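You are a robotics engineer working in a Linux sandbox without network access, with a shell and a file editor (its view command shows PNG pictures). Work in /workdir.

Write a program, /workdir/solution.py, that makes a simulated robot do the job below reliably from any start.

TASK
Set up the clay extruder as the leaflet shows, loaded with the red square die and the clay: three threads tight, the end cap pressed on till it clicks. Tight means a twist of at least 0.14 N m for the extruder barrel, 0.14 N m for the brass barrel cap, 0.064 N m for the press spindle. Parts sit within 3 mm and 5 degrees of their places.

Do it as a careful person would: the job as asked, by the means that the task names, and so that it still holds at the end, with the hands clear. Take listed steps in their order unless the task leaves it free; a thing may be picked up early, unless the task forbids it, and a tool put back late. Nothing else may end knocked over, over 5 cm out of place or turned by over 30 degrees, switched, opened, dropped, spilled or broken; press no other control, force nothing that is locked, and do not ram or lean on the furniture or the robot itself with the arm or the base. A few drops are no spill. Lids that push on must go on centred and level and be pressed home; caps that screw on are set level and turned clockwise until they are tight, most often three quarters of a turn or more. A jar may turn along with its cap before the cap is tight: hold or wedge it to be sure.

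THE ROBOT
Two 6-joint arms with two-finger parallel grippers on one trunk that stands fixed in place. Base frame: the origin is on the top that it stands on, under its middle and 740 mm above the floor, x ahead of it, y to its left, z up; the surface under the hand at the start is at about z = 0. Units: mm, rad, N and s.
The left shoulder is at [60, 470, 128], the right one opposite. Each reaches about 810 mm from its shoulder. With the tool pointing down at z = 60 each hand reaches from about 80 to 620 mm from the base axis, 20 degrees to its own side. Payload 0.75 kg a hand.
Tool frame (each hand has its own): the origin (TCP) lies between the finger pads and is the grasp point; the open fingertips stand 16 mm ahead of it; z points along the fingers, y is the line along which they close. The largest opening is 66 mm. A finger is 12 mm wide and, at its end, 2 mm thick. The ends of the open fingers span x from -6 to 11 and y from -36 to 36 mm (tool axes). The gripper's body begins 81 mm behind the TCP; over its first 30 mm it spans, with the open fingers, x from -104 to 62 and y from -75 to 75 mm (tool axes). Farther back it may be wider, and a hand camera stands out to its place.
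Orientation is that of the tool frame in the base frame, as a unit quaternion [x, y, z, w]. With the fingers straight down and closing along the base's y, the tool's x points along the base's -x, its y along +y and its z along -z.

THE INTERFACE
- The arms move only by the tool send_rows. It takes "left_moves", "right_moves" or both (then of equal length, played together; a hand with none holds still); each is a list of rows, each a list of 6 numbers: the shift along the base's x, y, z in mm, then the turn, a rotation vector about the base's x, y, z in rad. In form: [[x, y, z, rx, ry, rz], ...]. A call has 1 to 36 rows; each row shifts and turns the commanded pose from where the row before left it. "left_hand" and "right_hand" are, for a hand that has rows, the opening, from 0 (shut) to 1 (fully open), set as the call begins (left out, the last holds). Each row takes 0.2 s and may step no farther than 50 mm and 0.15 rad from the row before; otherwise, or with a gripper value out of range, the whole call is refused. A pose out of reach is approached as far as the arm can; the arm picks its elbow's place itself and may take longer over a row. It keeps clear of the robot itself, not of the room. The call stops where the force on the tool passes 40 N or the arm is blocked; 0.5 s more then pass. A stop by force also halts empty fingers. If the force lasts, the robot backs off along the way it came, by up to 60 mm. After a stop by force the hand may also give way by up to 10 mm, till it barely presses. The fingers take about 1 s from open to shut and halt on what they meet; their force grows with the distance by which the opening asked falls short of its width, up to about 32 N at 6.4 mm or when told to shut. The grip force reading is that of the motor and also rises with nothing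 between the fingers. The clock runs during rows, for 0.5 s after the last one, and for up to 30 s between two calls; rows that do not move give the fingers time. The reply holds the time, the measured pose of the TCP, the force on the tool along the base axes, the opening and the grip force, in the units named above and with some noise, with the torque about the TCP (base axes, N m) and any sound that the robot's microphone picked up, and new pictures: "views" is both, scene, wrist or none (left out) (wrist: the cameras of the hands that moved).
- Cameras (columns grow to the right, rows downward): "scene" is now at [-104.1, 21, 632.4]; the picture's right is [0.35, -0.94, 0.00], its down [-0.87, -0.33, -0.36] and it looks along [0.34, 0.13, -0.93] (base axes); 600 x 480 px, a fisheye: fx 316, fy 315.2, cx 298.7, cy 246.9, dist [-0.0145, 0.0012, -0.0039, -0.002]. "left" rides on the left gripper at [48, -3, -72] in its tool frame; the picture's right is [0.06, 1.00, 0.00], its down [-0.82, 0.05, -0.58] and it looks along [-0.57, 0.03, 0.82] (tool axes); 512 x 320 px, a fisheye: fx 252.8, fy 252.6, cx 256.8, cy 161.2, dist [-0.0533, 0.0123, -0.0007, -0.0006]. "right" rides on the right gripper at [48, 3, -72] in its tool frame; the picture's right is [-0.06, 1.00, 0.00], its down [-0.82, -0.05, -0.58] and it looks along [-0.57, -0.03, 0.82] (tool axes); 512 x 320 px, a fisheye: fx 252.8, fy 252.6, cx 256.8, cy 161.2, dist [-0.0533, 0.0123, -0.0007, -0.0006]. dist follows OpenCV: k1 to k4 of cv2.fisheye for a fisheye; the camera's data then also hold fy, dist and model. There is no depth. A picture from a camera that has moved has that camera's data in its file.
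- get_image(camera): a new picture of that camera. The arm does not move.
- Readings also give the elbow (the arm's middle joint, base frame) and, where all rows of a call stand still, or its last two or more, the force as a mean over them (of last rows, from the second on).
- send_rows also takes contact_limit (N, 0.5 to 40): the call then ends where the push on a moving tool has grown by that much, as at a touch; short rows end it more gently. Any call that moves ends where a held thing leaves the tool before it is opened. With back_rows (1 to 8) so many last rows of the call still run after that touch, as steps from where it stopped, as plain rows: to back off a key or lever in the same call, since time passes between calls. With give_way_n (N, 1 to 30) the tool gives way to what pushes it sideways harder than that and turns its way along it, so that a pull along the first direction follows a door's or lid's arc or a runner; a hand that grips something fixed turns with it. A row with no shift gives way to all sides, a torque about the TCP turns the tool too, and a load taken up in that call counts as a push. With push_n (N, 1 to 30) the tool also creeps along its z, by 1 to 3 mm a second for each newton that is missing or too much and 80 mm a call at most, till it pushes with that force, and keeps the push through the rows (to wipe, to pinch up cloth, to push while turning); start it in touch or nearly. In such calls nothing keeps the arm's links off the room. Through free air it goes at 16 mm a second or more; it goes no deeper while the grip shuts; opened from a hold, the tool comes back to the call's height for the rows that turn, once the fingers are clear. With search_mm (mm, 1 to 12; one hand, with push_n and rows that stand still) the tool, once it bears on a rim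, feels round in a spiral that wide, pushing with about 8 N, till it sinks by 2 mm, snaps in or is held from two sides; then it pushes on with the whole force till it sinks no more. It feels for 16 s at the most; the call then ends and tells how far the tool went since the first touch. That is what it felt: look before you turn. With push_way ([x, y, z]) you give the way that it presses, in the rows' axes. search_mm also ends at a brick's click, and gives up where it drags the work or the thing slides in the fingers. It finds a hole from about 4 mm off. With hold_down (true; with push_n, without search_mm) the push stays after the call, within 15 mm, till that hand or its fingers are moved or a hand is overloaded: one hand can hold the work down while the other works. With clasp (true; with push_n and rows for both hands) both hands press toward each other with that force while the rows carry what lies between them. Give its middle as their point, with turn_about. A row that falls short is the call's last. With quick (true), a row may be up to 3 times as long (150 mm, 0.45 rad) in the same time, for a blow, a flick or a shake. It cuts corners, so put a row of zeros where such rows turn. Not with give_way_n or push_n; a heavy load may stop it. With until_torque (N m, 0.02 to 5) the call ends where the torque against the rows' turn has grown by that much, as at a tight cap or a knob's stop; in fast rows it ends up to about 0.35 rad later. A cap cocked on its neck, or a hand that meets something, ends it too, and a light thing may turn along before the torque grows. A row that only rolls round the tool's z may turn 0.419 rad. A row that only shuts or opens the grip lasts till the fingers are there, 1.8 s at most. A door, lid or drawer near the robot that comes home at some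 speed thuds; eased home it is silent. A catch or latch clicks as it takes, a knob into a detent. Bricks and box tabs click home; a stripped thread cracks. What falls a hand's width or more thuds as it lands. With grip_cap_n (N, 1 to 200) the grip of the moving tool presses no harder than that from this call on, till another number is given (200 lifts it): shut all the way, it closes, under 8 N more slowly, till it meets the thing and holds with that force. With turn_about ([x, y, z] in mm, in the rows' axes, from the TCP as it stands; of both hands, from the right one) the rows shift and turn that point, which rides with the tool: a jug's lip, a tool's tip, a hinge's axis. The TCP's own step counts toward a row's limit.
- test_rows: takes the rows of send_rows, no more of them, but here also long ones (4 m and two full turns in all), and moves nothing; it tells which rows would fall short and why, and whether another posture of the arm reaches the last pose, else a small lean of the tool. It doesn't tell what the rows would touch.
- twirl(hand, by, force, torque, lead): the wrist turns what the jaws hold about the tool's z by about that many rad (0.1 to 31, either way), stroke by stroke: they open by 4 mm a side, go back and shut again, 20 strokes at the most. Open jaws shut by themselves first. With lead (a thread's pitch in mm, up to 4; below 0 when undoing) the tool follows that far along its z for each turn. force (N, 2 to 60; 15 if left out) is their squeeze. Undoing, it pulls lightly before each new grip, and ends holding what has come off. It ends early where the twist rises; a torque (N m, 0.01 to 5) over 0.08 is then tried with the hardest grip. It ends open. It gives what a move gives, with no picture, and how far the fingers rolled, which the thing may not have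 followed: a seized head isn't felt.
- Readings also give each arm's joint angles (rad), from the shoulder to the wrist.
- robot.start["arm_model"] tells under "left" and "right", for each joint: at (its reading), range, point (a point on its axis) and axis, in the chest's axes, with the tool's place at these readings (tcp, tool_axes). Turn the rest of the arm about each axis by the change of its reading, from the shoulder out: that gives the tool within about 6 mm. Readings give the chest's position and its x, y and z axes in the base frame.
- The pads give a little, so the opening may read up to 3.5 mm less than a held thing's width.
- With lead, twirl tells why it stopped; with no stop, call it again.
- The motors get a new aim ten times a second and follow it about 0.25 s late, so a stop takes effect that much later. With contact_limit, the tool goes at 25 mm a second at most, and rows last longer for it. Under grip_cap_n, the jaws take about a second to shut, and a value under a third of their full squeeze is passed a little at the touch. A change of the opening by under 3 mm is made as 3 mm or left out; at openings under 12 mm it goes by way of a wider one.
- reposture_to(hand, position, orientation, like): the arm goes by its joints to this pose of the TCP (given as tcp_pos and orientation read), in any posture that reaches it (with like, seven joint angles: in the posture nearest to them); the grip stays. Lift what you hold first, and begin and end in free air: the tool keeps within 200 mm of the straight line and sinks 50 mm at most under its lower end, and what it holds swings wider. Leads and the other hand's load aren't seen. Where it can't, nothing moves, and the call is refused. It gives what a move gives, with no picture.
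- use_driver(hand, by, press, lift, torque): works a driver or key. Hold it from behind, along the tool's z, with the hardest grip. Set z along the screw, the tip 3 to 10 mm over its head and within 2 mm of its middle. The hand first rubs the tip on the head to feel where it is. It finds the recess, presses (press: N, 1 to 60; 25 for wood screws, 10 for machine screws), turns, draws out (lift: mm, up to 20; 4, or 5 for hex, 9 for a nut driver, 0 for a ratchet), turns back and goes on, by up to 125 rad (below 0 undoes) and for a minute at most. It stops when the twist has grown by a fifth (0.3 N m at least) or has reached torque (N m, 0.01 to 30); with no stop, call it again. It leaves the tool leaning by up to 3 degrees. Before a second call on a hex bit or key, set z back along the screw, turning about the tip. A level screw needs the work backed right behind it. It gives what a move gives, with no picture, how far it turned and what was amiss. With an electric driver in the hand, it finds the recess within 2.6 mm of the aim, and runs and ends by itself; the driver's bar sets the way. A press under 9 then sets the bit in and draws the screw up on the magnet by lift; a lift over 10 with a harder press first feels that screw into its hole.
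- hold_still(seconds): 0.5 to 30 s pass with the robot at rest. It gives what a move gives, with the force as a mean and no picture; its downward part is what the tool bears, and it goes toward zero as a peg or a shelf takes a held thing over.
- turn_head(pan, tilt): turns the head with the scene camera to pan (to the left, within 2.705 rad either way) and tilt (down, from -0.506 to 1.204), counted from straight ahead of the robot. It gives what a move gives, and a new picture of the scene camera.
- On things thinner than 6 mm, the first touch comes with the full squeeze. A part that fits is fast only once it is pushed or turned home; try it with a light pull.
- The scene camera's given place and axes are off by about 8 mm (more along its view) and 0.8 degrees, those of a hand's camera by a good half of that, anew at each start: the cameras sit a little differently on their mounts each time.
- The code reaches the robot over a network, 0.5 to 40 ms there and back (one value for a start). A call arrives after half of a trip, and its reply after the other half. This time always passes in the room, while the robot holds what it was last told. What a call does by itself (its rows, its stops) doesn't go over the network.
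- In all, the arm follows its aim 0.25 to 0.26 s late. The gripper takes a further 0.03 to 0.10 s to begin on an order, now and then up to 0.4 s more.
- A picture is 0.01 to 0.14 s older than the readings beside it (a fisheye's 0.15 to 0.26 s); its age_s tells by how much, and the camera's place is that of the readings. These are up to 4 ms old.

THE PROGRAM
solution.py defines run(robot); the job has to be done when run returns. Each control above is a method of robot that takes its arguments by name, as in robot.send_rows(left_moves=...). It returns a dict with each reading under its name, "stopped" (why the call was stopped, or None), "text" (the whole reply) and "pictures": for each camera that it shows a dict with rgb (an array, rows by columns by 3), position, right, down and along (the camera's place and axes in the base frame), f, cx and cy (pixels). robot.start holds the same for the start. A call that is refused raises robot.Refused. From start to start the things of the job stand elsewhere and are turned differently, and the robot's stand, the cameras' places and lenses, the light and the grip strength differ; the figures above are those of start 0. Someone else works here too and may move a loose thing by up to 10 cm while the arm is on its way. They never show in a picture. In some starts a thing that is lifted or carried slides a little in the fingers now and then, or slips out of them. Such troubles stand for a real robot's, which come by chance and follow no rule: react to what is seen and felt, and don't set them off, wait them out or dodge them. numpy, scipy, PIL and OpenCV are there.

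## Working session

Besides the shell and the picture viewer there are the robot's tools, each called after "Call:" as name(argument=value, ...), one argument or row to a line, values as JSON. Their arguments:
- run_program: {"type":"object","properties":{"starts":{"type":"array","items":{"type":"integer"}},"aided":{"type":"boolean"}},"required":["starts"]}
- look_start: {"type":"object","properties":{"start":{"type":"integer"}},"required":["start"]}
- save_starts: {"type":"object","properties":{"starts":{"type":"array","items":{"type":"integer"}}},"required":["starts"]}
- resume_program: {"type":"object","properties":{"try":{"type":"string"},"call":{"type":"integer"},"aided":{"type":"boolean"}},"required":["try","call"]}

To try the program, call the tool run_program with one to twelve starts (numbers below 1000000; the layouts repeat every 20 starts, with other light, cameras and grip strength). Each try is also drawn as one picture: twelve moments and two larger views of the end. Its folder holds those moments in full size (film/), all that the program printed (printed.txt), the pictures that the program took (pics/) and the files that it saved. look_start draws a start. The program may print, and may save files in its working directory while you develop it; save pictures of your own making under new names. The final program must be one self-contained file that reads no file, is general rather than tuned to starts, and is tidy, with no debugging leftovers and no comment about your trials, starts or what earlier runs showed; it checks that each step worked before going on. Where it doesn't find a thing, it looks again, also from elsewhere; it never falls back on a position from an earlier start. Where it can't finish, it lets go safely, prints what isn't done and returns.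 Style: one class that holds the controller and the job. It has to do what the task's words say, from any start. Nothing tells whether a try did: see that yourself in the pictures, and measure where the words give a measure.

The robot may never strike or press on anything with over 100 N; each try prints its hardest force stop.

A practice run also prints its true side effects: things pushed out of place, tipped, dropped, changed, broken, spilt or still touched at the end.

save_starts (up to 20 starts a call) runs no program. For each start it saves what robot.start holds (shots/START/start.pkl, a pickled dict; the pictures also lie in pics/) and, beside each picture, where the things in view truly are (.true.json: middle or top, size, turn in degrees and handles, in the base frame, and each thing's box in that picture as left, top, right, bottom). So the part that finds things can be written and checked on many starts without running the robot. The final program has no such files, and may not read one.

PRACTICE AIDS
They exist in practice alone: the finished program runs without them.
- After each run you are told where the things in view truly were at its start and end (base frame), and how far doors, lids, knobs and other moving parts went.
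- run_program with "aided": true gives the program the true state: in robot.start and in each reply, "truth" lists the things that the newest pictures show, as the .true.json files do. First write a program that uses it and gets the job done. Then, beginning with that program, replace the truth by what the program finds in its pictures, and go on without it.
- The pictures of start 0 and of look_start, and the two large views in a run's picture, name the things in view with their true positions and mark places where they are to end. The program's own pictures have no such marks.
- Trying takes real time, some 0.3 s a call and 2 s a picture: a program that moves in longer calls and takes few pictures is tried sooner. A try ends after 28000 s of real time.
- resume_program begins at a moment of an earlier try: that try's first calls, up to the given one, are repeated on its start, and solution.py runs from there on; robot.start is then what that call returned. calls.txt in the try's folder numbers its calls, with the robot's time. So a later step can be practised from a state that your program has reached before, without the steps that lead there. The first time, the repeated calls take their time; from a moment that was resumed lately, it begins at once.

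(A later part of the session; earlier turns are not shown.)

Call:
run_program(
  starts=[300,301,302,303,304,305,306,307,308,309,310,311],
)

```text
start 300: the program ran to its end; ended at 1222 s after 626 calls; force stops 0; side effects: none; picture: runs/045_start300/film.png
truly, at the start (base frame, mm): catch tray middle [354.0, 218.0, 9.0], turned -155.0 degrees; square die middle [488.0, 328.0, 9.0], turned -71.0 degrees; terracotta clay roll middle [33.0, 147.0, 25.0], turned 127.0 degrees; piston middle [124.0, 51.0, 16.0], turned -53.0 degrees; hand wheel middle [221.0, -119.0, 7.0], turned -129.0 degrees; extruder barrel middle [344.0, 399.0, 44.0], turned 6.0 degrees; brass barrel cap middle [275.0, 95.0, 18.0], turned 75.0 degrees; press spindle middle [322.0, -168.0, 51.0], turned -82.0 degrees; end cap middle [205.0, -241.0, 8.0], turned 87.0 degrees; spindle block middle [322.0, -168.0, 16.0], turned -82.0 degrees; round die middle [250.0, 180.0, 9.0], turned -90.0 degrees; triangle die middle [250.0, 320.0, 9.0], turned -90.0 degrees; leaflet middle [610.0, 28.0, 133.0], turned -93.0 degrees
truly, at the end (base frame, mm): catch tray middle [320.0, -21.0, 17.0], turned -90.0 degrees; piston middle [350.0, -19.0, 144.0], turned -84.0 degrees; hand wheel middle [350.0, -20.0, 235.0], turned -112.0 degrees; extruder barrel middle [350.0, -20.0, 104.0], turned -28.0 degrees; brass barrel cap middle [350.0, -20.0, 157.0], turned 92.0 degrees; press spindle middle [350.0, -20.0, 207.0], turned -53.0 degrees; end cap middle [350.0, -20.0, 250.0], turned 99.0 degrees; triangle die middle [250.0, 320.0, 9.0], turned -90.0 degrees; round die middle [250.0, 180.0, 9.0], turned -90.0 degrees; spindle block middle [321.0, -169.0, 16.0], turned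 -83.0 degrees
Setback: the piston has slipped out of the fingers.
The extruder is set up.

start 301: the program ran to its end; ended at 1168 s after 617 calls; force stops 0; side effects: none; picture: runs/045_start301/film.png
truly, at the start (base frame, mm): catch tray middle [144.0, 117.0, 9.0], turned 73.0 degrees; square die middle [208.0, -134.0, 9.0], turned -69.0 degrees; terracotta clay roll middle [415.0, 202.0, 25.0], turned -61.0 degrees; piston middle [442.0, 137.0, 16.0], turned 45.0 degrees; hand wheel middle [484.0, -289.0, 7.0], turned 161.0 degrees; extruder barrel middle [341.0, 272.0, 44.0], turned 76.0 degrees; brass barrel cap middle [147.0, -333.0, 18.0], turned 125.0 degrees; press spindle middle [445.0, -102.0, 51.0], turned -84.0 degrees; end cap middle [126.0, -131.0, 8.0], turned -121.0 degrees; round die middle [250.0, 180.0, 9.0], turned -90.0 degrees; spindle block middle [445.0, -102.0, 16.0], turned -84.0 degrees; leaflet middle [626.0, 91.0, 133.0], turned -91.0 degrees; triangle die middle [250.0, 320.0, 9.0], turned -90.0 degrees
truly, at the end (base frame, mm): catch tray middle [320.0, -21.0, 17.0], turned 90.0 degrees; piston middle [351.0, -20.0, 144.0], turned 31.0 degrees; hand wheel middle [350.0, -20.0, 235.0], turned -169.0 degrees; extruder barrel middle [350.0, -20.0, 104.0], turned 80.0 degrees; brass barrel cap middle [350.0, -20.0, 157.0], turned 149.0 degrees; press spindle middle [350.0, -20.0, 207.0], turned -52.0 degrees; end cap middle [350.0, -20.0, 250.0], turned -127.0 degrees; triangle die middle [250.0, 320.0, 9.0], turned -90.0 degrees; round die middle [250.0, 180.0, 9.0], turned -90.0 degrees; spindle block middle [445.0, -103.0, 16.0], turned -84.0 degrees
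Setback: the spindle does not go in.
Setback: the wheel does not go in.
The extruder is set up.

start 302: the program ran to its end; ended at 1095 s after 557 calls; force stops 0; side effects: none; picture: runs/045_start302/film.png
truly, at the start (base frame, mm): catch tray middle [206.0, -172.0, 9.0], turned -8.0 degrees; square die middle [271.0, 28.0, 9.0], turned 152.0 degrees; terracotta clay roll middle [454.0, 225.0, 25.0], turned 162.0 degrees; piston middle [68.0, -163.0, 16.0], turned -148.0 degrees; hand wheel middle [336.0, -472.0, 7.0], turned 95.0 degrees; extruder barrel middle [322.0, 112.0, 44.0], turned -39.0 degrees; brass barrel cap middle [343.0, -271.0, 18.0], turned 112.0 degrees; press spindle middle [308.0, -177.0, 51.0], turned -67.0 degrees; end cap middle [482.0, -386.0, 8.0], turned -137.0 degrees; triangle die middle [250.0, 270.0, 9.0], turned -90.0 degrees; celadon glaze jar middle [710.0, 430.0, 43.0], turned -110.0 degrees; round die middle [250.0, 130.0, 9.0], turned -90.0 degrees; spindle block middle [308.0, -177.0, 16.0], turned -67.0 degrees
truly, at the end (base frame, mm): catch tray middle [320.0, -70.0, 17.0], turned -90.0 degrees; terracotta clay roll middle [350.0, -70.0, 103.0], turned 132.0 degrees; hand wheel middle [350.0, -70.0, 235.0], turned 173.0 degrees; extruder barrel middle [350.0, -70.0, 104.0], turned 3.0 degrees; brass barrel cap middle [350.0, -70.0, 157.0], turned -161.0 degrees; press spindle middle [350.0, -70.0, 207.0], turned -11.0 degrees; end cap middle [350.0, -70.0, 250.0], turned -96.0 degrees; triangle die middle [250.0, 270.0, 9.0], turned -90.0 degrees; spindle block middle [307.0, -178.0, 16.0], turned -66.0 degrees; round die middle [250.0, 130.0, 9.0], turned -90.0 degrees
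Setback: the die is not where it was.
The extruder is set up.

start 303: the program ran to its end; ended at 1560 s after 846 calls; force stops 0; side effects: none; picture: runs/045_start303/film.png
truly, at the start (base frame, mm): catch tray middle [188.0, 175.0, 9.0], turned 18.0 degrees; square die middle [391.0, 212.0, 9.0], turned -61.0 degrees; terracotta clay roll middle [454.0, 61.0, 25.0], turned 78.0 degrees; piston middle [169.0, -58.0, 16.0], turned 50.0 degrees; hand wheel middle [490.0, -275.0, 7.0], turned -99.0 degrees; extruder barrel middle [454.0, 408.0, 44.0], turned 38.0 degrees; brass barrel cap middle [141.0, -322.0, 18.0], turned -40.0 degrees; press spindle middle [400.0, -35.0, 51.0], turned -120.0 degrees; end cap middle [436.0, -165.0, 8.0], turned -2.0 degrees; spindle block middle [400.0, -35.0, 16.0], turned -120.0 degrees; round die middle [250.0, 280.0, 9.0], turned -90.0 degrees; leaflet middle [639.0, 129.0, 133.0], turned -88.0 degrees; triangle die middle [250.0, 420.0, 9.0], turned -90.0 degrees
truly, at the end (base frame, mm): catch tray middle [320.0, 79.0, 17.0], turned 91.0 degrees; hand wheel middle [350.0, 80.0, 235.0], turned -17.0 degrees; extruder barrel middle [350.0, 80.0, 104.0], turned 38.0 degrees; brass barrel cap middle [350.0, 80.0, 157.0], turned 73.0 degrees; press spindle middle [350.0, 80.0, 207.0], turned -77.0 degrees; end cap middle [350.0, 80.0, 250.0], turned -69.0 degrees; triangle die middle [250.0, 420.0, 9.0], turned -90.0 degrees; round die middle [250.0, 280.0, 9.0], turned -90.0 degrees; leaflet middle [639.0, 129.0, 133.0], turned -88.0 degrees; spindle block middle [400.0, -34.0, 16.0], turned -120.0 degrees
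Setback: the barrel is not where it was.
Setback: the clay has slipped out of the fingers.
Setback: the clay is not seen on the extruder.
Setback: the end cap has slipped out of the fingers.
The extruder is set up.

start 304: the program ran to its end; ended at 1089 s after 581 calls; force stops 0; side effects: none; picture: runs/045_start304/film.png
truly, at the start (base frame, mm): catch tray middle [285.0, 173.0, 9.0], turned 17.0 degrees; square die middle [377.0, 194.0, 9.0], turned -54.0 degrees; terracotta clay roll middle [459.0, 300.0, 25.0], turned 59.0 degrees; piston middle [407.0, 96.0, 16.0], turned 14.0 degrees; hand wheel middle [350.0, -329.0, 7.0], turned -8.0 degrees; extruder barrel middle [43.0, 106.0, 44.0], turned 166.0 degrees; brass barrel cap middle [134.0, -65.0, 18.0], turned 89.0 degrees; press spindle middle [250.0, -147.0, 51.0], turned -109.0 degrees; end cap middle [114.0, -291.0, 8.0], turned 61.0 degrees; spindle block middle [250.0, -147.0, 16.0], turned -109.0 degrees; round die middle [200.0, 180.0, 9.0], turned -90.0 degrees; leaflet middle [608.0, 5.0, 133.0], turned -88.0 degrees; triangle die middle [200.0, 320.0, 9.0], turned -90.0 degrees
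truly, at the end (base frame, mm): catch tray middle [270.0, -21.0, 17.0], turned 90.0 degrees; piston middle [300.0, -20.0, 144.0], turned -5.0 degrees; hand wheel middle [300.0, -20.0, 235.0], turned -7.0 degrees; extruder barrel middle [300.0, -20.0, 104.0], turned -120.0 degrees; brass barrel cap middle [300.0, -20.0, 157.0], turned 123.0 degrees; press spindle middle [300.0, -20.0, 207.0], turned -70.0 degrees; end cap middle [300.0, -20.0, 250.0], turned 1.0 degrees; triangle die middle [200.0, 320.0, 9.0], turned -90.0 degrees; round die middle [200.0, 180.0, 9.0], turned -90.0 degrees; spindle block middle [250.0, -147.0, 16.0], turned -109.0 degrees; celadon glaze jar middle [660.0, 480.0, 43.0], turned -110.0 degrees
The extruder is set up.

start 305: the program ran to its end; ended at 1175 s after 628 calls; force stops 0; side effects: none; picture: runs/045_start305/film.png
truly, at the start (base frame, mm): catch tray middle [397.0, 241.0, 9.0], turned -27.0 degrees; square die middle [171.0, -46.0, 9.0], turned 99.0 degrees; terracotta clay roll middle [341.0, 54.0, 25.0], turned 77.0 degrees; piston middle [233.0, -316.0, 16.0], turned 40.0 degrees; hand wheel middle [274.0, -409.0, 7.0], turned -162.0 degrees; extruder barrel middle [442.0, -84.0, 44.0], turned 119.0 degrees; brass barrel cap middle [156.0, -170.0, 18.0], turned -123.0 degrees; press spindle middle [337.0, -193.0, 51.0], turned -64.0 degrees; end cap middle [456.0, 47.0, 8.0], turned -168.0 degrees; spindle block middle [337.0, -193.0, 16.0], turned -64.0 degrees; round die middle [250.0, 130.0, 9.0], turned -90.0 degrees; triangle die middle [250.0, 270.0, 9.0], turned -90.0 degrees; leaflet middle [626.0, 39.0, 133.0], turned -99.0 degrees
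truly, at the end (base frame, mm): catch tray middle [320.0, -71.0, 17.0], turned 90.0 degrees; hand wheel middle [350.0, -70.0, 235.0], turned -123.0 degrees; extruder barrel middle [350.0, -70.0, 104.0], turned -155.0 degrees; brass barrel cap middle [350.0, -70.0, 157.0], turned -61.0 degrees; press spindle middle [350.0, -70.0, 207.0], turned -4.0 degrees; end cap middle [350.0, -70.0, 250.0], turned 112.0 degrees; triangle die middle [250.0, 270.0, 9.0], turned -90.0 degrees; spindle block middle [336.0, -194.0, 16.0], turned -64.0 degrees; round die middle [250.0, 130.0, 9.0], turned -90.0 degrees
Setback: the tray does not go in.
The extruder is set up.

start 306: the program ran to its end; ended at 1487 s after 616 calls; force stops 0; side effects: none; picture: runs/045_start306/film.png
truly, at the start (base frame, mm): catch tray middle [339.0, 213.0, 9.0], turned 167.0 degrees; square die middle [193.0, 384.0, 9.0], turned 63.0 degrees; terracotta clay roll middle [237.0, 296.0, 25.0], turned -158.0 degrees; piston middle [95.0, -214.0, 16.0], turned -163.0 degrees; hand wheel middle [198.0, -371.0, 7.0], turned 172.0 degrees; extruder barrel middle [400.0, 18.0, 44.0], turned -86.0 degrees; brass barrel cap middle [235.0, 105.0, 18.0], turned -162.0 degrees; press spindle middle [237.0, -160.0, 51.0], turned -93.0 degrees; end cap middle [230.0, -243.0, 8.0], turned -150.0 degrees; spindle block middle [237.0, -160.0, 16.0], turned -93.0 degrees; round die middle [150.0, 180.0, 9.0], turned -90.0 degrees; leaflet middle [554.0, 16.0, 133.0], turned -92.0 degrees; triangle die middle [150.0, 320.0, 9.0], turned -90.0 degrees
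truly, at the end (base frame, mm): catch tray middle [220.0, -21.0, 17.0], turned -90.0 degrees; hand wheel middle [198.0, -371.0, 7.0], turned 172.0 degrees; extruder barrel middle [250.0, -20.0, 104.0], turned -34.0 degrees; brass barrel cap middle [250.0, -20.0, 157.0], turned -124.0 degrees; press spindle middle [234.0, -151.0, 51.0], turned -77.0 degrees; end cap middle [230.0, -243.0, 8.0], turned -150.0 degrees; triangle die middle [150.0, 320.0, 9.0], turned -90.0 degrees; spindle block middle [232.0, -154.0, 16.0], turned -91.0 degrees; round die middle [150.0, 180.0, 9.0], turned -90.0 degrees; celadon glaze jar middle [610.0, 480.0, 43.0], turned -110.0 degrees
Setback: the tray is not where it was.
Setback: the spindle has slipped out of the fingers.
Setback: the spindle is not in its block.
Setback: the spindle cannot be gripped where it stands.
Setback: the spindle is not where it was.
Setback: the spindle is not where it seemed to be.
Setback: the spindle cannot be gripped where it stands.
Setback: the spindle cannot be gripped where it stands.
Setback: the spindle is not where it was.
Setback: the spindle is not where it was.
Setback: the spindle is not where it was.
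Setback: the spindle cannot be gripped where it stands.
Setback: the spindle cannot be gripped where it stands.
Setback: the spindle cannot be gripped where it stands.
Setback: the spindle cannot be gripped where it stands.
Not done: spindle, wheel, end cap.

start 307: the program ran to its end; ended at 1150 s after 621 calls; force stops 0; side effects: none; picture: runs/045_start307/film.png
truly, at the start (base frame, mm): catch tray middle [174.0, 62.0, 9.0], turned -178.0 degrees; square die middle [403.0, 356.0, 9.0], turned 36.0 degrees; terracotta clay roll middle [397.0, 125.0, 25.0], turned -157.0 degrees; piston middle [186.0, -129.0, 16.0], turned -165.0 degrees; hand wheel middle [456.0, -395.0, 7.0], turned 28.0 degrees; extruder barrel middle [314.0, 100.0, 44.0], turned -104.0 degrees; brass barrel cap middle [59.0, -165.0, 18.0], turned -163.0 degrees; press spindle middle [396.0, -166.0, 51.0], turned -88.0 degrees; end cap middle [288.0, -199.0, 8.0], turned -21.0 degrees; spindle block middle [396.0, -166.0, 16.0], turned -88.0 degrees; triangle die middle [250.0, 320.0, 9.0], turned -90.0 degrees; leaflet middle [584.0, -104.0, 133.0], turned -86.0 degrees; celadon glaze jar middle [710.0, 480.0, 43.0], turned -110.0 degrees; round die middle [250.0, 180.0, 9.0], turned -90.0 degrees
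truly, at the end (base frame, mm): catch tray middle [320.0, -20.0, 17.0], turned -90.0 degrees; terracotta clay roll middle [349.0, -20.0, 103.0], turned -158.0 degrees; piston middle [350.0, -20.0, 144.0], turned 179.0 degrees; hand wheel middle [350.0, -20.0, 235.0], turned 66.0 degrees; extruder barrel middle [350.0, -20.0, 104.0], turned -73.0 degrees; brass barrel cap middle [350.0, -20.0, 157.0], turned -160.0 degrees; press spindle middle [350.0, -20.0, 207.0], turned -53.0 degrees; end cap middle [350.0, -20.0, 250.0], turned -36.0 degrees; triangle die middle [250.0, 320.0, 9.0], turned -90.0 degrees; round die middle [250.0, 180.0, 9.0], turned -90.0 degrees; spindle block middle [395.0, -167.0, 16.0], turned -88.0 degrees; leaflet middle [584.0, -104.0, 133.0], turned -86.0 degrees; celadon glaze jar middle [710.0, 480.0, 43.0], turned -110.0 degrees
Setback: the clay is not where it was.
The extruder is set up.

start 308: the program ran to its end; ended at 1117 s after 562 calls; force stops 0; side effects: none; picture: runs/045_start308/film.png
truly, at the start (base frame, mm): catch tray middle [271.0, 225.0, 9.0], turned -16.0 degrees; square die middle [112.0, 350.0, 9.0], turned -125.0 degrees; terracotta clay roll middle [34.0, 114.0, 25.0], turned -25.0 degrees; piston middle [107.0, 203.0, 16.0], turned -167.0 degrees; hand wheel middle [117.0, -265.0, 7.0], turned 73.0 degrees; extruder barrel middle [308.0, 449.0, 44.0], turned -176.0 degrees; brass barrel cap middle [347.0, -136.0, 18.0], turned 127.0 degrees; press spindle middle [231.0, -104.0, 51.0], turned -90.0 degrees; end cap middle [51.0, -104.0, 8.0], turned -13.0 degrees; leaflet middle [526.0, 94.0, 133.0], turned -86.0 degrees; spindle block middle [231.0, -104.0, 16.0], turned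 -90.0 degrees; round die middle [150.0, 280.0, 9.0], turned -90.0 degrees; triangle die middle [150.0, 420.0, 9.0], turned -90.0 degrees
truly, at the end (base frame, mm): catch tray middle [220.0, 79.0, 17.0], turned 90.0 degrees; hand wheel middle [250.0, 80.0, 235.0], turned 145.0 degrees; extruder barrel middle [250.0, 80.0, 104.0], turned -172.0 degrees; brass barrel cap middle [250.0, 80.0, 157.0], turned -168.0 degrees; press spindle middle [250.0, 80.0, 207.0], turned -35.0 degrees; end cap middle [250.0, 80.0, 250.0], turned 27.0 degrees; triangle die middle [150.0, 420.0, 9.0], turned -90.0 degrees; round die middle [150.0, 280.0, 9.0], turned -90.0 degrees; spindle block middle [231.0, -104.0, 16.0], turned -90.0 degrees; leaflet middle [526.0, 94.0, 133.0], turned -86.0 degrees; celadon glaze jar middle [610.0, 580.0, 43.0], turned -110.0 degrees
The extruder is set up.

start 309: the program ran to its end; ended at 1109 s after 585 calls; force stops 0; side effects: none; picture: runs/045_start309/film.png
truly, at the start (base frame, mm): catch tray middle [359.0, 196.0, 9.0], turned -113.0 degrees; square die middle [255.0, 424.0, 9.0], turned 168.0 degrees; terracotta clay roll middle [114.0, 295.0, 25.0], turned 95.0 degrees; piston middle [136.0, 184.0, 16.0], turned 70.0 degrees; hand wheel middle [335.0, -240.0, 7.0], turned 127.0 degrees; extruder barrel middle [405.0, -74.0, 44.0], turned 157.0 degrees; brass barrel cap middle [112.0, 46.0, 18.0], turned 95.0 degrees; press spindle middle [237.0, -155.0, 51.0], turned -110.0 degrees; end cap middle [232.0, -228.0, 8.0], turned -55.0 degrees; spindle block middle [237.0, -155.0, 16.0], turned -110.0 degrees; round die middle [200.0, 230.0, 9.0], turned -90.0 degrees; leaflet middle [577.0,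 -66.0, 133.0], turned -93.0 degrees; triangle die middle [200.0, 370.0, 9.0], turned -90.0 degrees
truly, at the end (base frame, mm): catch tray middle [270.0, 30.0, 17.0], turned -90.0 degrees; hand wheel middle [300.0, 31.0, 235.0], turned -131.0 degrees; extruder barrel middle [300.0, 30.0, 104.0], turned -144.0 degrees; brass barrel cap middle [300.0, 30.0, 157.0], turned -178.0 degrees; press spindle middle [300.0, 30.0, 207.0], turned -70.0 degrees; end cap middle [300.0, 30.0, 250.0], turned -67.0 degrees; triangle die middle [200.0, 370.0, 9.0], turned -90.0 degrees; round die middle [200.0, 230.0, 9.0], turned -90.0 degrees; spindle block middle [237.0, -156.0, 16.0], turned -111.0 degrees; celadon glaze jar middle [660.0, 530.0, 43.0], turned -110.0 degrees
The extruder is set up.

start 310: the program ran to its end; ended at 1110 s after 598 calls; force stops 0; side effects: none; picture: runs/045_start310/film.png
truly, at the start (base frame, mm): catch tray middle [433.0, -43.0, 9.0], turned 164.0 degrees; square die middle [160.0, 245.0, 9.0], turned -97.0 degrees; terracotta clay roll middle [437.0, 242.0, 25.0], turned 41.0 degrees; piston middle [452.0, 116.0, 16.0], turned 172.0 degrees; hand wheel middle [118.0, -123.0, 7.0], turned 128.0 degrees; extruder barrel middle [298.0, 159.0, 44.0], turned -73.0 degrees; brass barrel cap middle [415.0, -298.0, 18.0], turned 70.0 degrees; press spindle middle [290.0, -155.0, 51.0], turned -77.0 degrees; end cap middle [167.0, -21.0, 8.0], turned -100.0 degrees; spindle block middle [290.0, -155.0, 16.0], turned -77.0 degrees; round die middle [250.0, 230.0, 9.0], turned -90.0 degrees; triangle die middle [250.0, 370.0, 9.0], turned -90.0 degrees; leaflet middle [662.0, 25.0, 133.0], turned -89.0 degrees
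truly, at the end (base frame, mm): catch tray middle [320.0, 31.0, 17.0], turned 90.0 degrees; hand wheel middle [350.0, 30.0, 235.0], turned 150.0 degrees; extruder barrel middle [350.0, 30.0, 104.0], turned -3.0 degrees; brass barrel cap middle [350.0, 30.0, 157.0], turned 129.0 degrees; press spindle middle [350.0, 30.0, 207.0], turned -35.0 degrees; end cap middle [350.0, 30.0, 250.0], turned -95.0 degrees; triangle die middle [250.0, 370.0, 9.0], turned -90.0 degrees; round die middle [250.0, 230.0, 9.0], turned -90.0 degrees; spindle block middle [289.0, -155.0, 16.0], turned -77.0 degrees
The extruder is set up.

start 311: the program ran to its end; ended at 1116 s after 577 calls; force stops 0; side effects: none; picture: runs/045_start311/film.png
truly, at the start (base frame, mm): catch tray middle [353.0, 241.0, 9.0], turned 28.0 degrees; square die middle [-24.0, 240.0, 9.0], turned 99.0 degrees; terracotta clay roll middle [246.0, 207.0, 25.0], turned 28.0 degrees; piston middle [104.0, -8.0, 16.0], turned -1.0 degrees; hand wheel middle [253.0, -281.0, 7.0], turned 177.0 degrees; extruder barrel middle [363.0, 75.0, 44.0], turned 175.0 degrees; brass barrel cap middle [97.0, -231.0, 18.0], turned -121.0 degrees; press spindle middle [302.0, -98.0, 51.0], turned -102.0 degrees; end cap middle [278.0, -12.0, 8.0], turned 173.0 degrees; spindle block middle [302.0, -98.0, 16.0], turned -102.0 degrees; leaflet middle [530.0, 61.0, 133.0], turned -88.0 degrees; round die middle [150.0, 280.0, 9.0], turned -90.0 degrees; triangle die middle [150.0, 420.0, 9.0], turned -90.0 degrees
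truly, at the end (base frame, mm): catch tray middle [220.0, 79.0, 17.0], turned 90.0 degrees; hand wheel middle [250.0, 80.0, 235.0], turned -96.0 degrees; extruder barrel middle [250.0, 80.0, 104.0], turned -124.0 degrees; brass barrel cap middle [250.0, 80.0, 157.0], turned 179.0 degrees; press spindle middle [250.0, 80.0, 207.0], turned -36.0 degrees; end cap middle [250.0, 80.0, 250.0], turned -180.0 degrees; triangle die middle [150.0, 420.0, 9.0], turned -90.0 degrees; round die middle [150.0, 280.0, 9.0], turned -90.0 degrees; spindle block middle [302.0, -98.0, 16.0], turned -102.0 degrees; celadon glaze jar middle [610.0, 580.0, 43.0], turned -110.0 degrees; leaflet middle [530.0, 61.0, 133.0], turned -88.0 degrees
Setback: the left arm has no free way.
The extruder is set up.
```

```bash
cd /workdir/runs/045_start306; cp /workdir/work/final_v3.py /workdir/work/fallback.py; ls pics | grep png | tr '\n' ' ' | cut -c1-2500 | tail -c 1300; echo; sed -n '375,400p' calls.txt | cut -c1-150
```

```text
 465_scene.png 466_scene.png 467_scene.png 468_scene.png 470_right.png 472_right.png 479_scene.png 480_scene.png 481_scene.png 482_scene.png 483_scene.png 484_scene.png 486_right.png 490_right.png 494_right.png 501_scene.png 502_scene.png 503_scene.png 504_scene.png 506_left.png 508_left.png 513_right.png 515_right.png 522_scene.png 523_scene.png 524_scene.png 525_scene.png 526_scene.png 527_scene.png 529_right.png 535_scene.png 536_scene.png 537_scene.png 538_scene.png 539_scene.png 540_scene.png 542_right.png 548_scene.png 549_scene.png 550_scene.png 551_scene.png 553_right.png 557_right.png 563_scene.png 564_scene.png 565_scene.png 566_scene.png 568_right.png 570_right.png 573_left.png 579_right.png 585_scene.png 586_scene.png 587_scene.png 588_scene.png 590_right.png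 592_right.png 595_left.png 601_right.png 607_scene.png 608_scene.png 609_scene.png 610_scene.png 611_scene.png 612_scene.png 614_right.png 620_scene.png 621_scene.png 622_scene.png 623_scene.png 624_scene.png 625_scene.png 627_right.png 633_scene.png 634_scene.png 635_scene.png 636_scene.png 637_scene.png 638_scene.png 640_right.png 646_scene.png 647_scene.png 648_scene.png 649_scene.png 650_scene.png 651_scene.png 653_right.png 659_scene.png 660_scene.png 661_scene.png 662_scene.png 663_scene.png 664_scene.png 

375 705.3 s send_rows
376 706.2 s send_rows
377 707.1 s send_rows
378 708.0 s send_rows
379 709.1 s send_rows
380 710.0 s send_rows
381 711.8 s send_rows
382 716.4 s send_rows
383 717.5 s send_rows
384 718.2 s send_rows
385 722.4 s send_rows
386 722.4 s test_rows
387 723.1 s send_rows
388 725.9 s send_rows
389 726.6 s send_rows
390 727.8 s test_rows
391 728.9 s send_rows
392 730.0 s send_rows
393 730.7 s send_rows
394 732.2 s test_rows
395 732.9 s send_rows
396 734.2 s send_rows
397 736.5 s send_rows
398 737.6 s send_rows
399 739.0 s send_rows
400 740.1 s send_rows
```

```bash
cd /workdir/runs/045_start306; ls pics | grep -E "(left|right).png" | awk -F_ '$1>=385 && $1<=500' | tr '\n' ' '; cd /workdir/work; python - <<'E'
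import cv2,glob,numpy as np
fs=[f for f in sorted(glob.glob('/workdir/runs/045_start306/pics/*t.png')) if 392<=int(f.split('/')[-1][:3])<=495][:12]
ims=[]
for f in fs:
    im=cv2.imread(f)[:, 96:416].copy(); cv2.putText(im,f.split('/')[-1],(4,14),0,.5,(0,255,255),1); ims.append(im)
while len(ims)%4: ims.append(0*ims[0])
cv2.imwrite('a.png',np.vstack([np.hstack(ims[i:i+4]) for i in range(0,len(ims),4)]))
E
```

```text
429_left.png 434_right.png 438_right.png 457_right.png 470_right.png 472_right.png 486_right.png 490_right.png 494_right.png 
```

View /workdir/work/a.png

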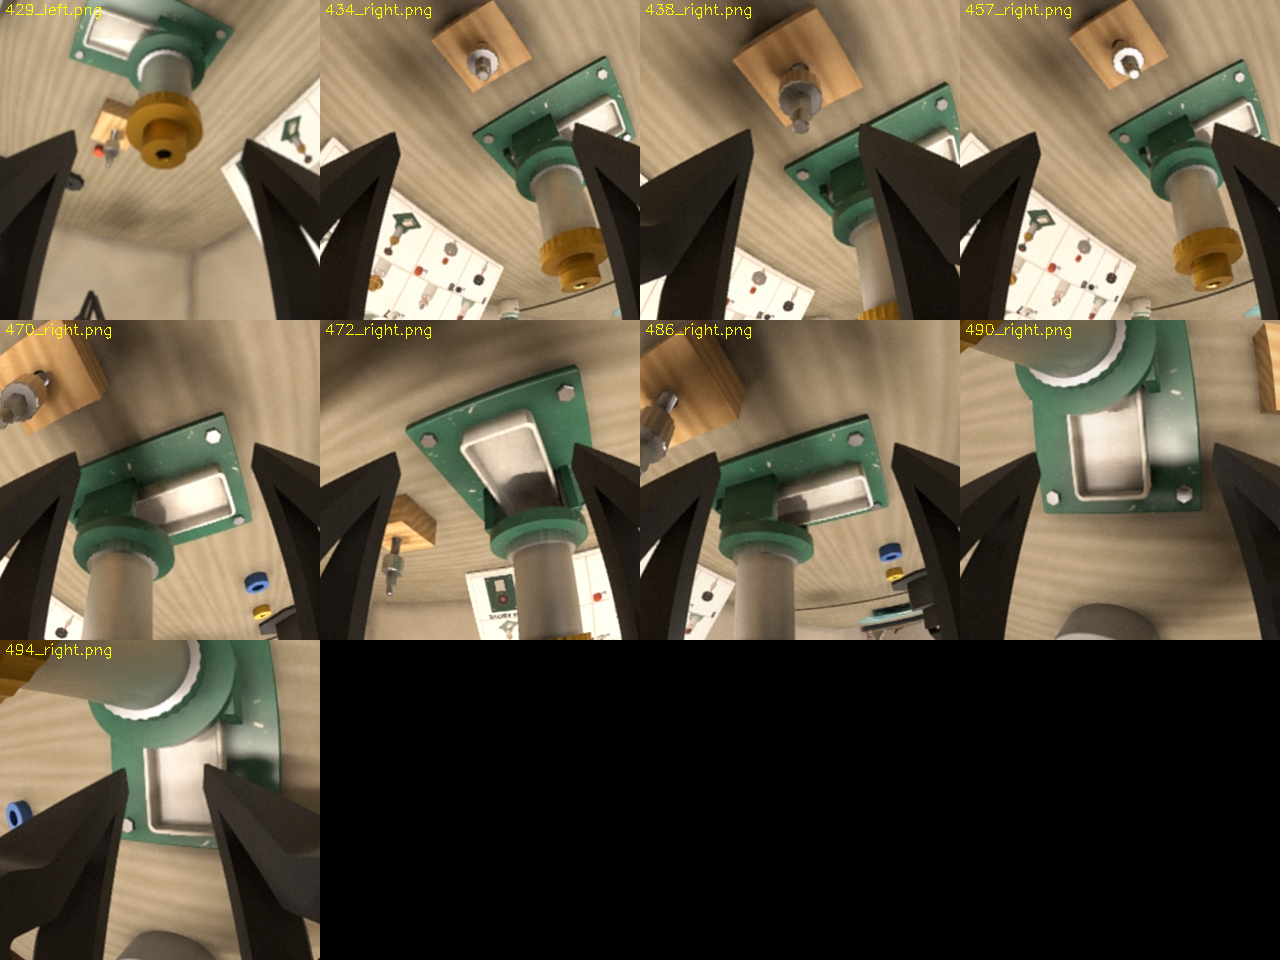

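```bash
cd /workdir/work && cmp final_v3.py ../solution.py && echo same && wc -l src/*.py && cat src/60_seeing.py
```

```text
same
   103 src/00_geometry.py
   137 src/10_shapes.py
   206 src/20_things.py
   228 src/30_vision.py
   122 src/40_arm.py
   293 src/50_motion.py
   300 src/60_seeing.py
   293 src/70_handling.py
   206 src/80_fitting.py
   143 src/90_job.py
  2031 total
    # -------- seeing

    def bare_view(self, arm):
        self.send(arm, [STILL], views='wrist')
        return make_view(self.reply['pictures'][arm.name])

    def hand_view(self, arm):
        """A picture by the hand's camera, with the fingers masked."""
        view = self.bare_view(arm)
        joints = self.posture(arm)
        keep = np.r_[np.ones(9), np.full(6, np.exp(-norm(joints - arm.seen_from) / 0.6))]
        arm.state, arm.seen_from = keep * arm.state, joints
        arm.cov = np.outer(keep, keep) * arm.cov + np.diag((1.01 - keep ** 2) * np.r_[np.zeros(9), LOCAL_ERROR] ** 2)
        view.eye, view.camera = arm, lambda state: self.tool(arm, joints, state) @ arm.mount
        view.mask |= finger_mask(view, arm.mount, self.opening(arm))
        return view

    def head_view(self, pan):
        """A picture by the head's camera, with the robot's own body masked."""
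        self.reply = self.robot.turn_head(pan=pan, tilt=1.2)
        view = make_view(self.robot.get_image(camera='scene')['pictures']['scene'])
        view.eye, view.camera = self.head, lambda state: view.given @ twist(state)
        back = inv(view.camera(self.head.state))
        for arm in self.arms:
            middles, radii = self.balls(arm, self.posture(arm), self.opening(arm))
            middles = apply(back, middles[0])
            sizes = view.focal[0] * (radii + 8) / norm(middles, axis=1)
            for pixel, size in zip(project(view, middles), sizes):
                cv2.circle(view.mask, (int(pixel[0]), int(pixel[1])), int(size), 1, -1)
            view.mask |= silhouette(view, back @ standing(*arm.shoulder[:2]), [tube(108, 0, 60)])
        view.mask |= silhouette(view, back, [tube(52, 0, 80)])
        return view

    @staticmethod
    def cover(view, things):
        """Masks things that are known."""
        for solids, where in things:
            view.mask |= silhouette(view, inv(view.camera(view.eye.state)) @ where, solids)

    def register(self, view, solids, where, doubt, reaches, others=()):
        """Fits solids at about a pose, and the camera's own state with them. The doubt is that of the pose."""
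        size, back = len(view.eye.state), inv(view.camera(view.eye.state))
        level = standing(*where[:3, 3], yaw_of(where))
        tip = inv(level) @ where

        def place(state):
            return inv(view.camera(state[:size])) @ level @ twist(state[size:]) @ tip

        cov = np.diag(np.r_[np.zeros(size), doubt] ** 2)
        cov[:size, :size] = view.eye.cov
        near = [(some, back @ at) for some, at in others if norm((at - where)[:2, 3]) < 220]
        result = fit(view, solids, place, np.r_[view.eye.state, np.zeros(6)], cov, reaches, near)
        result.pose, result.frame = level @ twist(result.state[size:]) @ tip, place(result.state)
        return result

    @staticmethod
    def learn(view, result):
        """Keeps what a good fit tells about the camera."""
        size = len(view.eye.state)
        view.eye.state, view.eye.cov = result.state[:size], result.cov[:size, :size]

    def fit_mount(self, arm):
        """Finds how the hand's camera sits, from the fingers' edges at three openings."""
        state, cov = np.zeros(6), np.diag([3, 3, 5, 0.005, 0.005, 0.005]) ** 2
        for opening in (40, 20, FULL_OPENING):
            self.set_fingers(arm, opening)
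            view = self.bare_view(arm)
            result = fit(view, finger_edges(self.opening(arm)), lambda some: inv(nominal_mount(arm.side) @ twist(some)),
                         state, cov, (7, 4, 3, 2))
            if result.found > 0.6:
                state, cov = result.state, result.cov
        arm.mount = nominal_mount(arm.side) @ twist(state)

    def sight_stand(self, view, reaches=(5, 3, 2, 2)):
        """Corrects the camera's state by the extruder as it stands. Tells whether that was seen."""
        result = self.register(view, self.stack(), self.stand, EXACT, reaches, self.things(skip=('stand',)))
        if result.found > 0.45:
            self.learn(view, result)
        return result.found > 0.45

    def viewpoints(self, arm, points, distances, floor):
        """Postures well above a height from which the hand's camera sees most of some points, best first."""
        target, back = np.mean(points, 0), inv(self.stand)
        azimuths = np.arctan2(*(target - arm.shoulder)[1::-1]) + span(1.6, 0.4)
        options = lattice(azimuths, (0, 0.25, 0.5, 0.75), distances)
        cameras = pose(target, pointing(options[:, 0], options[:, 1]) @ arm.mount[:3, :3] @ about(0, 0.2))
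        cameras = cameras @ pose(np.outer(-options[:, 2], UP))
        joints = self.postures(arm, cameras @ inv(arm.mount))
        cost = awkwardness(joints) + options[:, 2] / 100
        obstacles = self.obstacles(arm) + [(TABLE, standing(z=floor))]
        cost[self.clearance(arm, joints, FULL_OPENING, obstacles) < 40] = np.inf
        seen = np.isfinite(cost) * [np.mean(~hidden(self.stack(), apply(back, points), eye))
                                    for eye in apply(back, cameras[:, :3, 3])]
        cost[seen < 0.7 * seen.max()] = np.inf
        return joints[np.argsort(cost)[:np.isfinite(cost).sum()]]

    def look_round(self, arm, points, distances, count, floor=70):
        """Yields pictures of some points from postures that differ as much as can be."""
        self.park(self.other(arm))
        options, used = self.viewpoints(arm, points, distances, floor), []
        for _ in range(min(count, len(options))):
            novelty = np.min([norm(options - old, axis=1) for old in used], 0) if used else 0
            used.append(options[np.argmax(novelty - np.linspace(0, 0.5, len(options)))])
            try:
                self.travel(arm, used[-1])
            except RuntimeError:
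                continue
            if self.opening(arm) < FULL_OPENING - 3:
                self.set_fingers(arm, FULL_OPENING)
            yield self.hand_view(arm)

    def calibrate(self, arm):
        """Learns how the hand's camera sits and, from the stand, the errors of the arm's readings."""
        self.fit_mount(arm)
        seen = 0
        for view in self.look_round(arm, apply(self.stand, [(-90, 0, 10), (60, 0, 60)]), (210, 250, 290), 8):
            seen += self.sight_stand(view, (9, 7, 5, 3, 2, 2))
            if seen == 4:
                arm.calibrated = True
                return
        raise RuntimeError(f'the {arm.name} hand does not see the stand')

    def measure(self, view, name, doubt):
        """Corrects a thing's place by a hand's picture. Tells whether it was seen there."""
        thing, others = KINDS[name], self.things(skip=(name,))
        result = self.register(view, thing.solids, self.places[name], doubt, (4, 3, 2, 2), others)
        if result.found > 0.4 and name in ('die', 'wheel', 'spindle') and upright(result.pose):
            result = self.register(view, thing.solids, self.turned_right(view, thing, result), doubt, (3, 2, 2), others)
        if result.found > 0.5:
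            self.learn(view, result)
            self.places[name] = result.pose
        return result.found > 0.5

    @staticmethod
    def turned_right(view, thing, result):
        """The fitted pose, turned so that the thing's hole or hexagon lies on the picture's edges."""
        yaws, shifts = span(np.pi / thing.folds, 0.04), lattice(span(0.4, 0.4), span(0.4, 0.4), [0])
        frames = result.frame @ pose(turn=about(2, yaws))
        scores = sum(np.array([shift_scores(view, frame, [solid], shifts, 0.8, [(thing.solids, frame)]).max()
                               for frame in frames]) for solid in thing.solids if solid.kind != 'tube')
        return result.pose @ standing(yaw=yaws[scores.argmax()])

    # -------- finding things

    def possible(self, name, thing, points):
        """Tells at which points a thing may be. None has fallen where the head sees what it saw at first."""
        fine = room(self.body() + [(LEAFLET_GROUND, self.leaflet)], points) > (16 if thing.fallen else 4)
        if thing.fallen or name in self.dropped:
            first, last = self.overviews[0], self.overviews[-1]
            pixels = project(last, apply(inv(last.camera(self.head.state)), points))
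            back_home = norm(points - self.first_places.get(name, standing(z=-100))[:3, 3], axis=-1) < 50
            fine &= back_home | (read_at(changed(first.tones, last.tones) | last.mask, pixels, 1) > 0)
        return fine

    def distrust(self, name, where):
        """What speaks against a thing's pose: that it was taken to be so before, and was not."""
        return 0.15 * sum(other == name and alike(old, where) for other, old in self.refuted)

    def seek(self, view, name):
        """Where a thing is on the table by its colour and its edges, or None. It may lie if it has been upset."""
        best, least = None, 0.75
        for thing in variants(name, name in self.upset):
            for peak in colour_peaks(view, thing, partial(self.possible, name, thing), 4):
                result = self.register(view, thing.solids, peak, on_table(name, peak, 4), (4, 3, 2, 2))
                colour = colour_score(view, result.frame, thing)
                score = result.found + 0.6 * colour - self.distrust(name, result.pose)
                if colour > 0.2 and score > least:
                    best, least = result.pose, score
        return best

    def note(self, view, names):
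        """Notes the places of those of the things that a picture shows. Gives the names of the others.

        What is known is masked, but a part that has been upset is also sought on the stand and on the block.
        """
        bare = view.mask
        for name in list(names):
            known = [*names, 'stand', 'block'] if name in self.upset else names
            view.mask, view.flows = bare.copy(), {}
            self.cover(view, self.things(skip=known) + [(self.stack()[len(STAND):], self.stand)])
            where = self.seek(view, name)
            if where is not None and room(self.things(skip=[*known, 'spindle']), where[:3, 3] + 4 * UP) > 0:
                self.put(name, where)
                names = [other for other in names if other != name]
        return names

    def recognise(self, view, name, middle):
        """The pose of a part that stands or lies any way round at about a point, on other things too, or None."""
        others, best, least = self.things(skip=(name,)), None, 0
        reach = np.hypot(breadth(name), KINDS[name].height / 2) + 12
        lifts = [0] + [lift for lift in (6, 30) if room(self.supports((name,)), np.r_[middle[:2], lift]) < reach]
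        for thing in variants(name, True):
            for yaw, lift in lattice(np.add.outer(thing.yaws[::2], thing.flips).ravel(), lifts):
                guess = standing(*middle[:2], lift, yaw) @ thing.rest
                result = self.register(view, thing.solids, guess, on_table(name, guess, 10), (6, 4, 3, 2), others)
                for _ in range(2 * (lift > 0 and result.found > 0.35)):
                    result = self.register(view, thing.solids, result.pose, on_table(name, guess, 3), (6, 4, 2), others)
                score = (result.merit + result.found + 0.1 * upright(guess) - 0.1 * (lift > 0)
                         - 0.03 * self.unrest(name, result.pose) - self.distrust(name, result.pose))
                if result.found > 0.55 and score > least and colour_score(view, result.frame, thing) > 0.1:
                    best, least = result.pose, score
        return best

    def sunk(self, name, where):
        """How far a pose would have to be raised, for the thing to rest on the table or on what is there."""
        lifts = span(8, 0.5)
        points = apply(where, outline(KINDS[name].solids, UP, 3)[0]) + lifts[:, None, None] * UP
        inside = room(self.things(skip=(name,)) + [(TABLE, pose())], points).min(1) < -1.25
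        return lifts[inside].max(initial=-8) + 1.5

    def unrest(self, name, where):
        """By how many mm a pose misses that the thing bears on something and, if perched, touches another thing."""
        gap = room(self.supports((name,)), apply(where, outline(KINDS[name].solids, UP, 3)[0])).min()
        return abs(self.sunk(name, where)) + perched(name, where) * np.clip(gap, 0, 10)

    def identify(self, name):
        """Looks closely at a part that has been upset, to see where it is and which way up."""
        middle = apply(self.places[name], KINDS[name].height / 2 * UP)
        arms = sorted(self.arms, key=lambda arm: -arm.side * middle[1])
        looks = (self.look_round(arm, [middle + 8 * UP], (130, 160, 200, 250), 2, 2 * middle[2]) for arm in arms)
        for view in chain.from_iterable(looks):
            self.sight_stand(view)
            where = self.recognise(view, name, middle)
            if where is not None:
                return self.put(name, self.handiest(name, where) if tip_of(where) > 3 else where)
        self.forget(name)
        raise RuntimeError(f'the {name} is not where it seemed to be')

    def put(self, name, where):
        """Notes a loose thing's place; the spindle goes with its block till it is drawn out."""
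        if perched(name, where):
            where = raised(where, np.clip(self.sunk(name, where), -2, 2))
        elif upright(where):
            where = grounded(where)
        self.places[name] = where
        self.first_places.setdefault(name, self.places[name])
        if name == 'block' and self.spindle_in_block:
            self.places['spindle'] = raised(self.places[name], SPINDLE_IN_BLOCK)

    def forget(self, name):
        """Drops the place of a thing that was not seen there, unless it is fast on the extruder."""
        if name not in self.fastened and self.wound.get(name, 0) < 0.9 * TURN:
            self.wound.pop(name, None)
            self.upset.add(name)
            self.refuted.append((name, self.places.pop(name)))
        if name == 'block' and self.spindle_in_block:
            del self.places['spindle']

    def find_leaflet(self, view):
        """The pose at which the leaflet's sheet best covers what is white."""
        white = view.tones[..., 0] > np.median(table_tones(view)[..., 0]) + 0.25
        paper = np.where(view.mask, 0.4, cv2.morphologyEx(white.astype(np.uint8), cv2.MORPH_CLOSE, np.ones((7, 7))))
        back = inv(view.camera(self.head.state))
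        sheet = apply(LEAFLET_FACE, lattice(np.linspace(-60, 360, 29), np.linspace(-270, 270, 37), [0]))
        inside = distance([LEAFLET_SHEET], apply(inv(LEAFLET_FACE), sheet)) < 0.1
        best = np.array([600.0, 0.0, 0.0])
        for steps in ((32, 60, 0.12), (8, 12, 0.03), (2, 3, 0.01)):
            options = best + lattice(*(span(5 * step, step) for step in steps))
            points = np.array([apply(back @ standing(x, y, 0, yaw), sheet) for x, y, yaw in options])
            best = options[(read_at(paper, project(view, points)) @ (2.0 * inside - 1)).argmax()]
        return standing(best[0], best[1], 0, best[2])

    def survey(self):
        """Finds the stand and the loose things with the head's camera. What is hidden now keeps its place."""
        names = self.loose()
        for pan in (0.0, 0.6, -0.6):
            view = self.head_view(pan)
            if not pan:
                self.overviews[1:] = [view]
            if self.stand is None:
                self.leaflet = self.find_leaflet(view)
                found = self.seek(view, 'stand')
                self.stand = None if found is None else grounded(found)
            if self.stand is not None:
                self.sight_stand(view, (3, 2, 2))
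                names = self.note(view, names)
            if not self.missing():
                break
        if self.stand is None:
            raise RuntimeError('the stand is not seen')

    def loose(self):
        """The things that should be on the table by themselves."""
        others = ['stand', *self.fitted] + ['spindle'] * self.spindle_in_block
        return [name for name in KINDS if name not in others and not self.mounted(name)]

    def missing(self):
        return [name for name in self.loose() if name not in self.places]

    def search(self):
        """Looks for missing things with the hands' cameras: where they were, behind the extruder, and all over."""
        before = [self.first_places[name][:3, 3] for name in self.missing() if name in self.first_places]
        behind = self.stand[:3, 3] * (1 + 110 / norm(self.stand[:3, 3]))
        for target in [*before, behind, *lattice((400, 220, 60), (150, -150, 330, -330), [0])]:
            for arm in sorted(self.arms, key=lambda some: -some.side * target[1])[:1 + (target is behind)]:
                if any(name not in self.fitted and name not in self.places for name in ORDER):
                    for view in self.look_round(arm, [target], (260, 300), 1):
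                        self.sight_stand(view)
                        self.note(view, self.missing())
```

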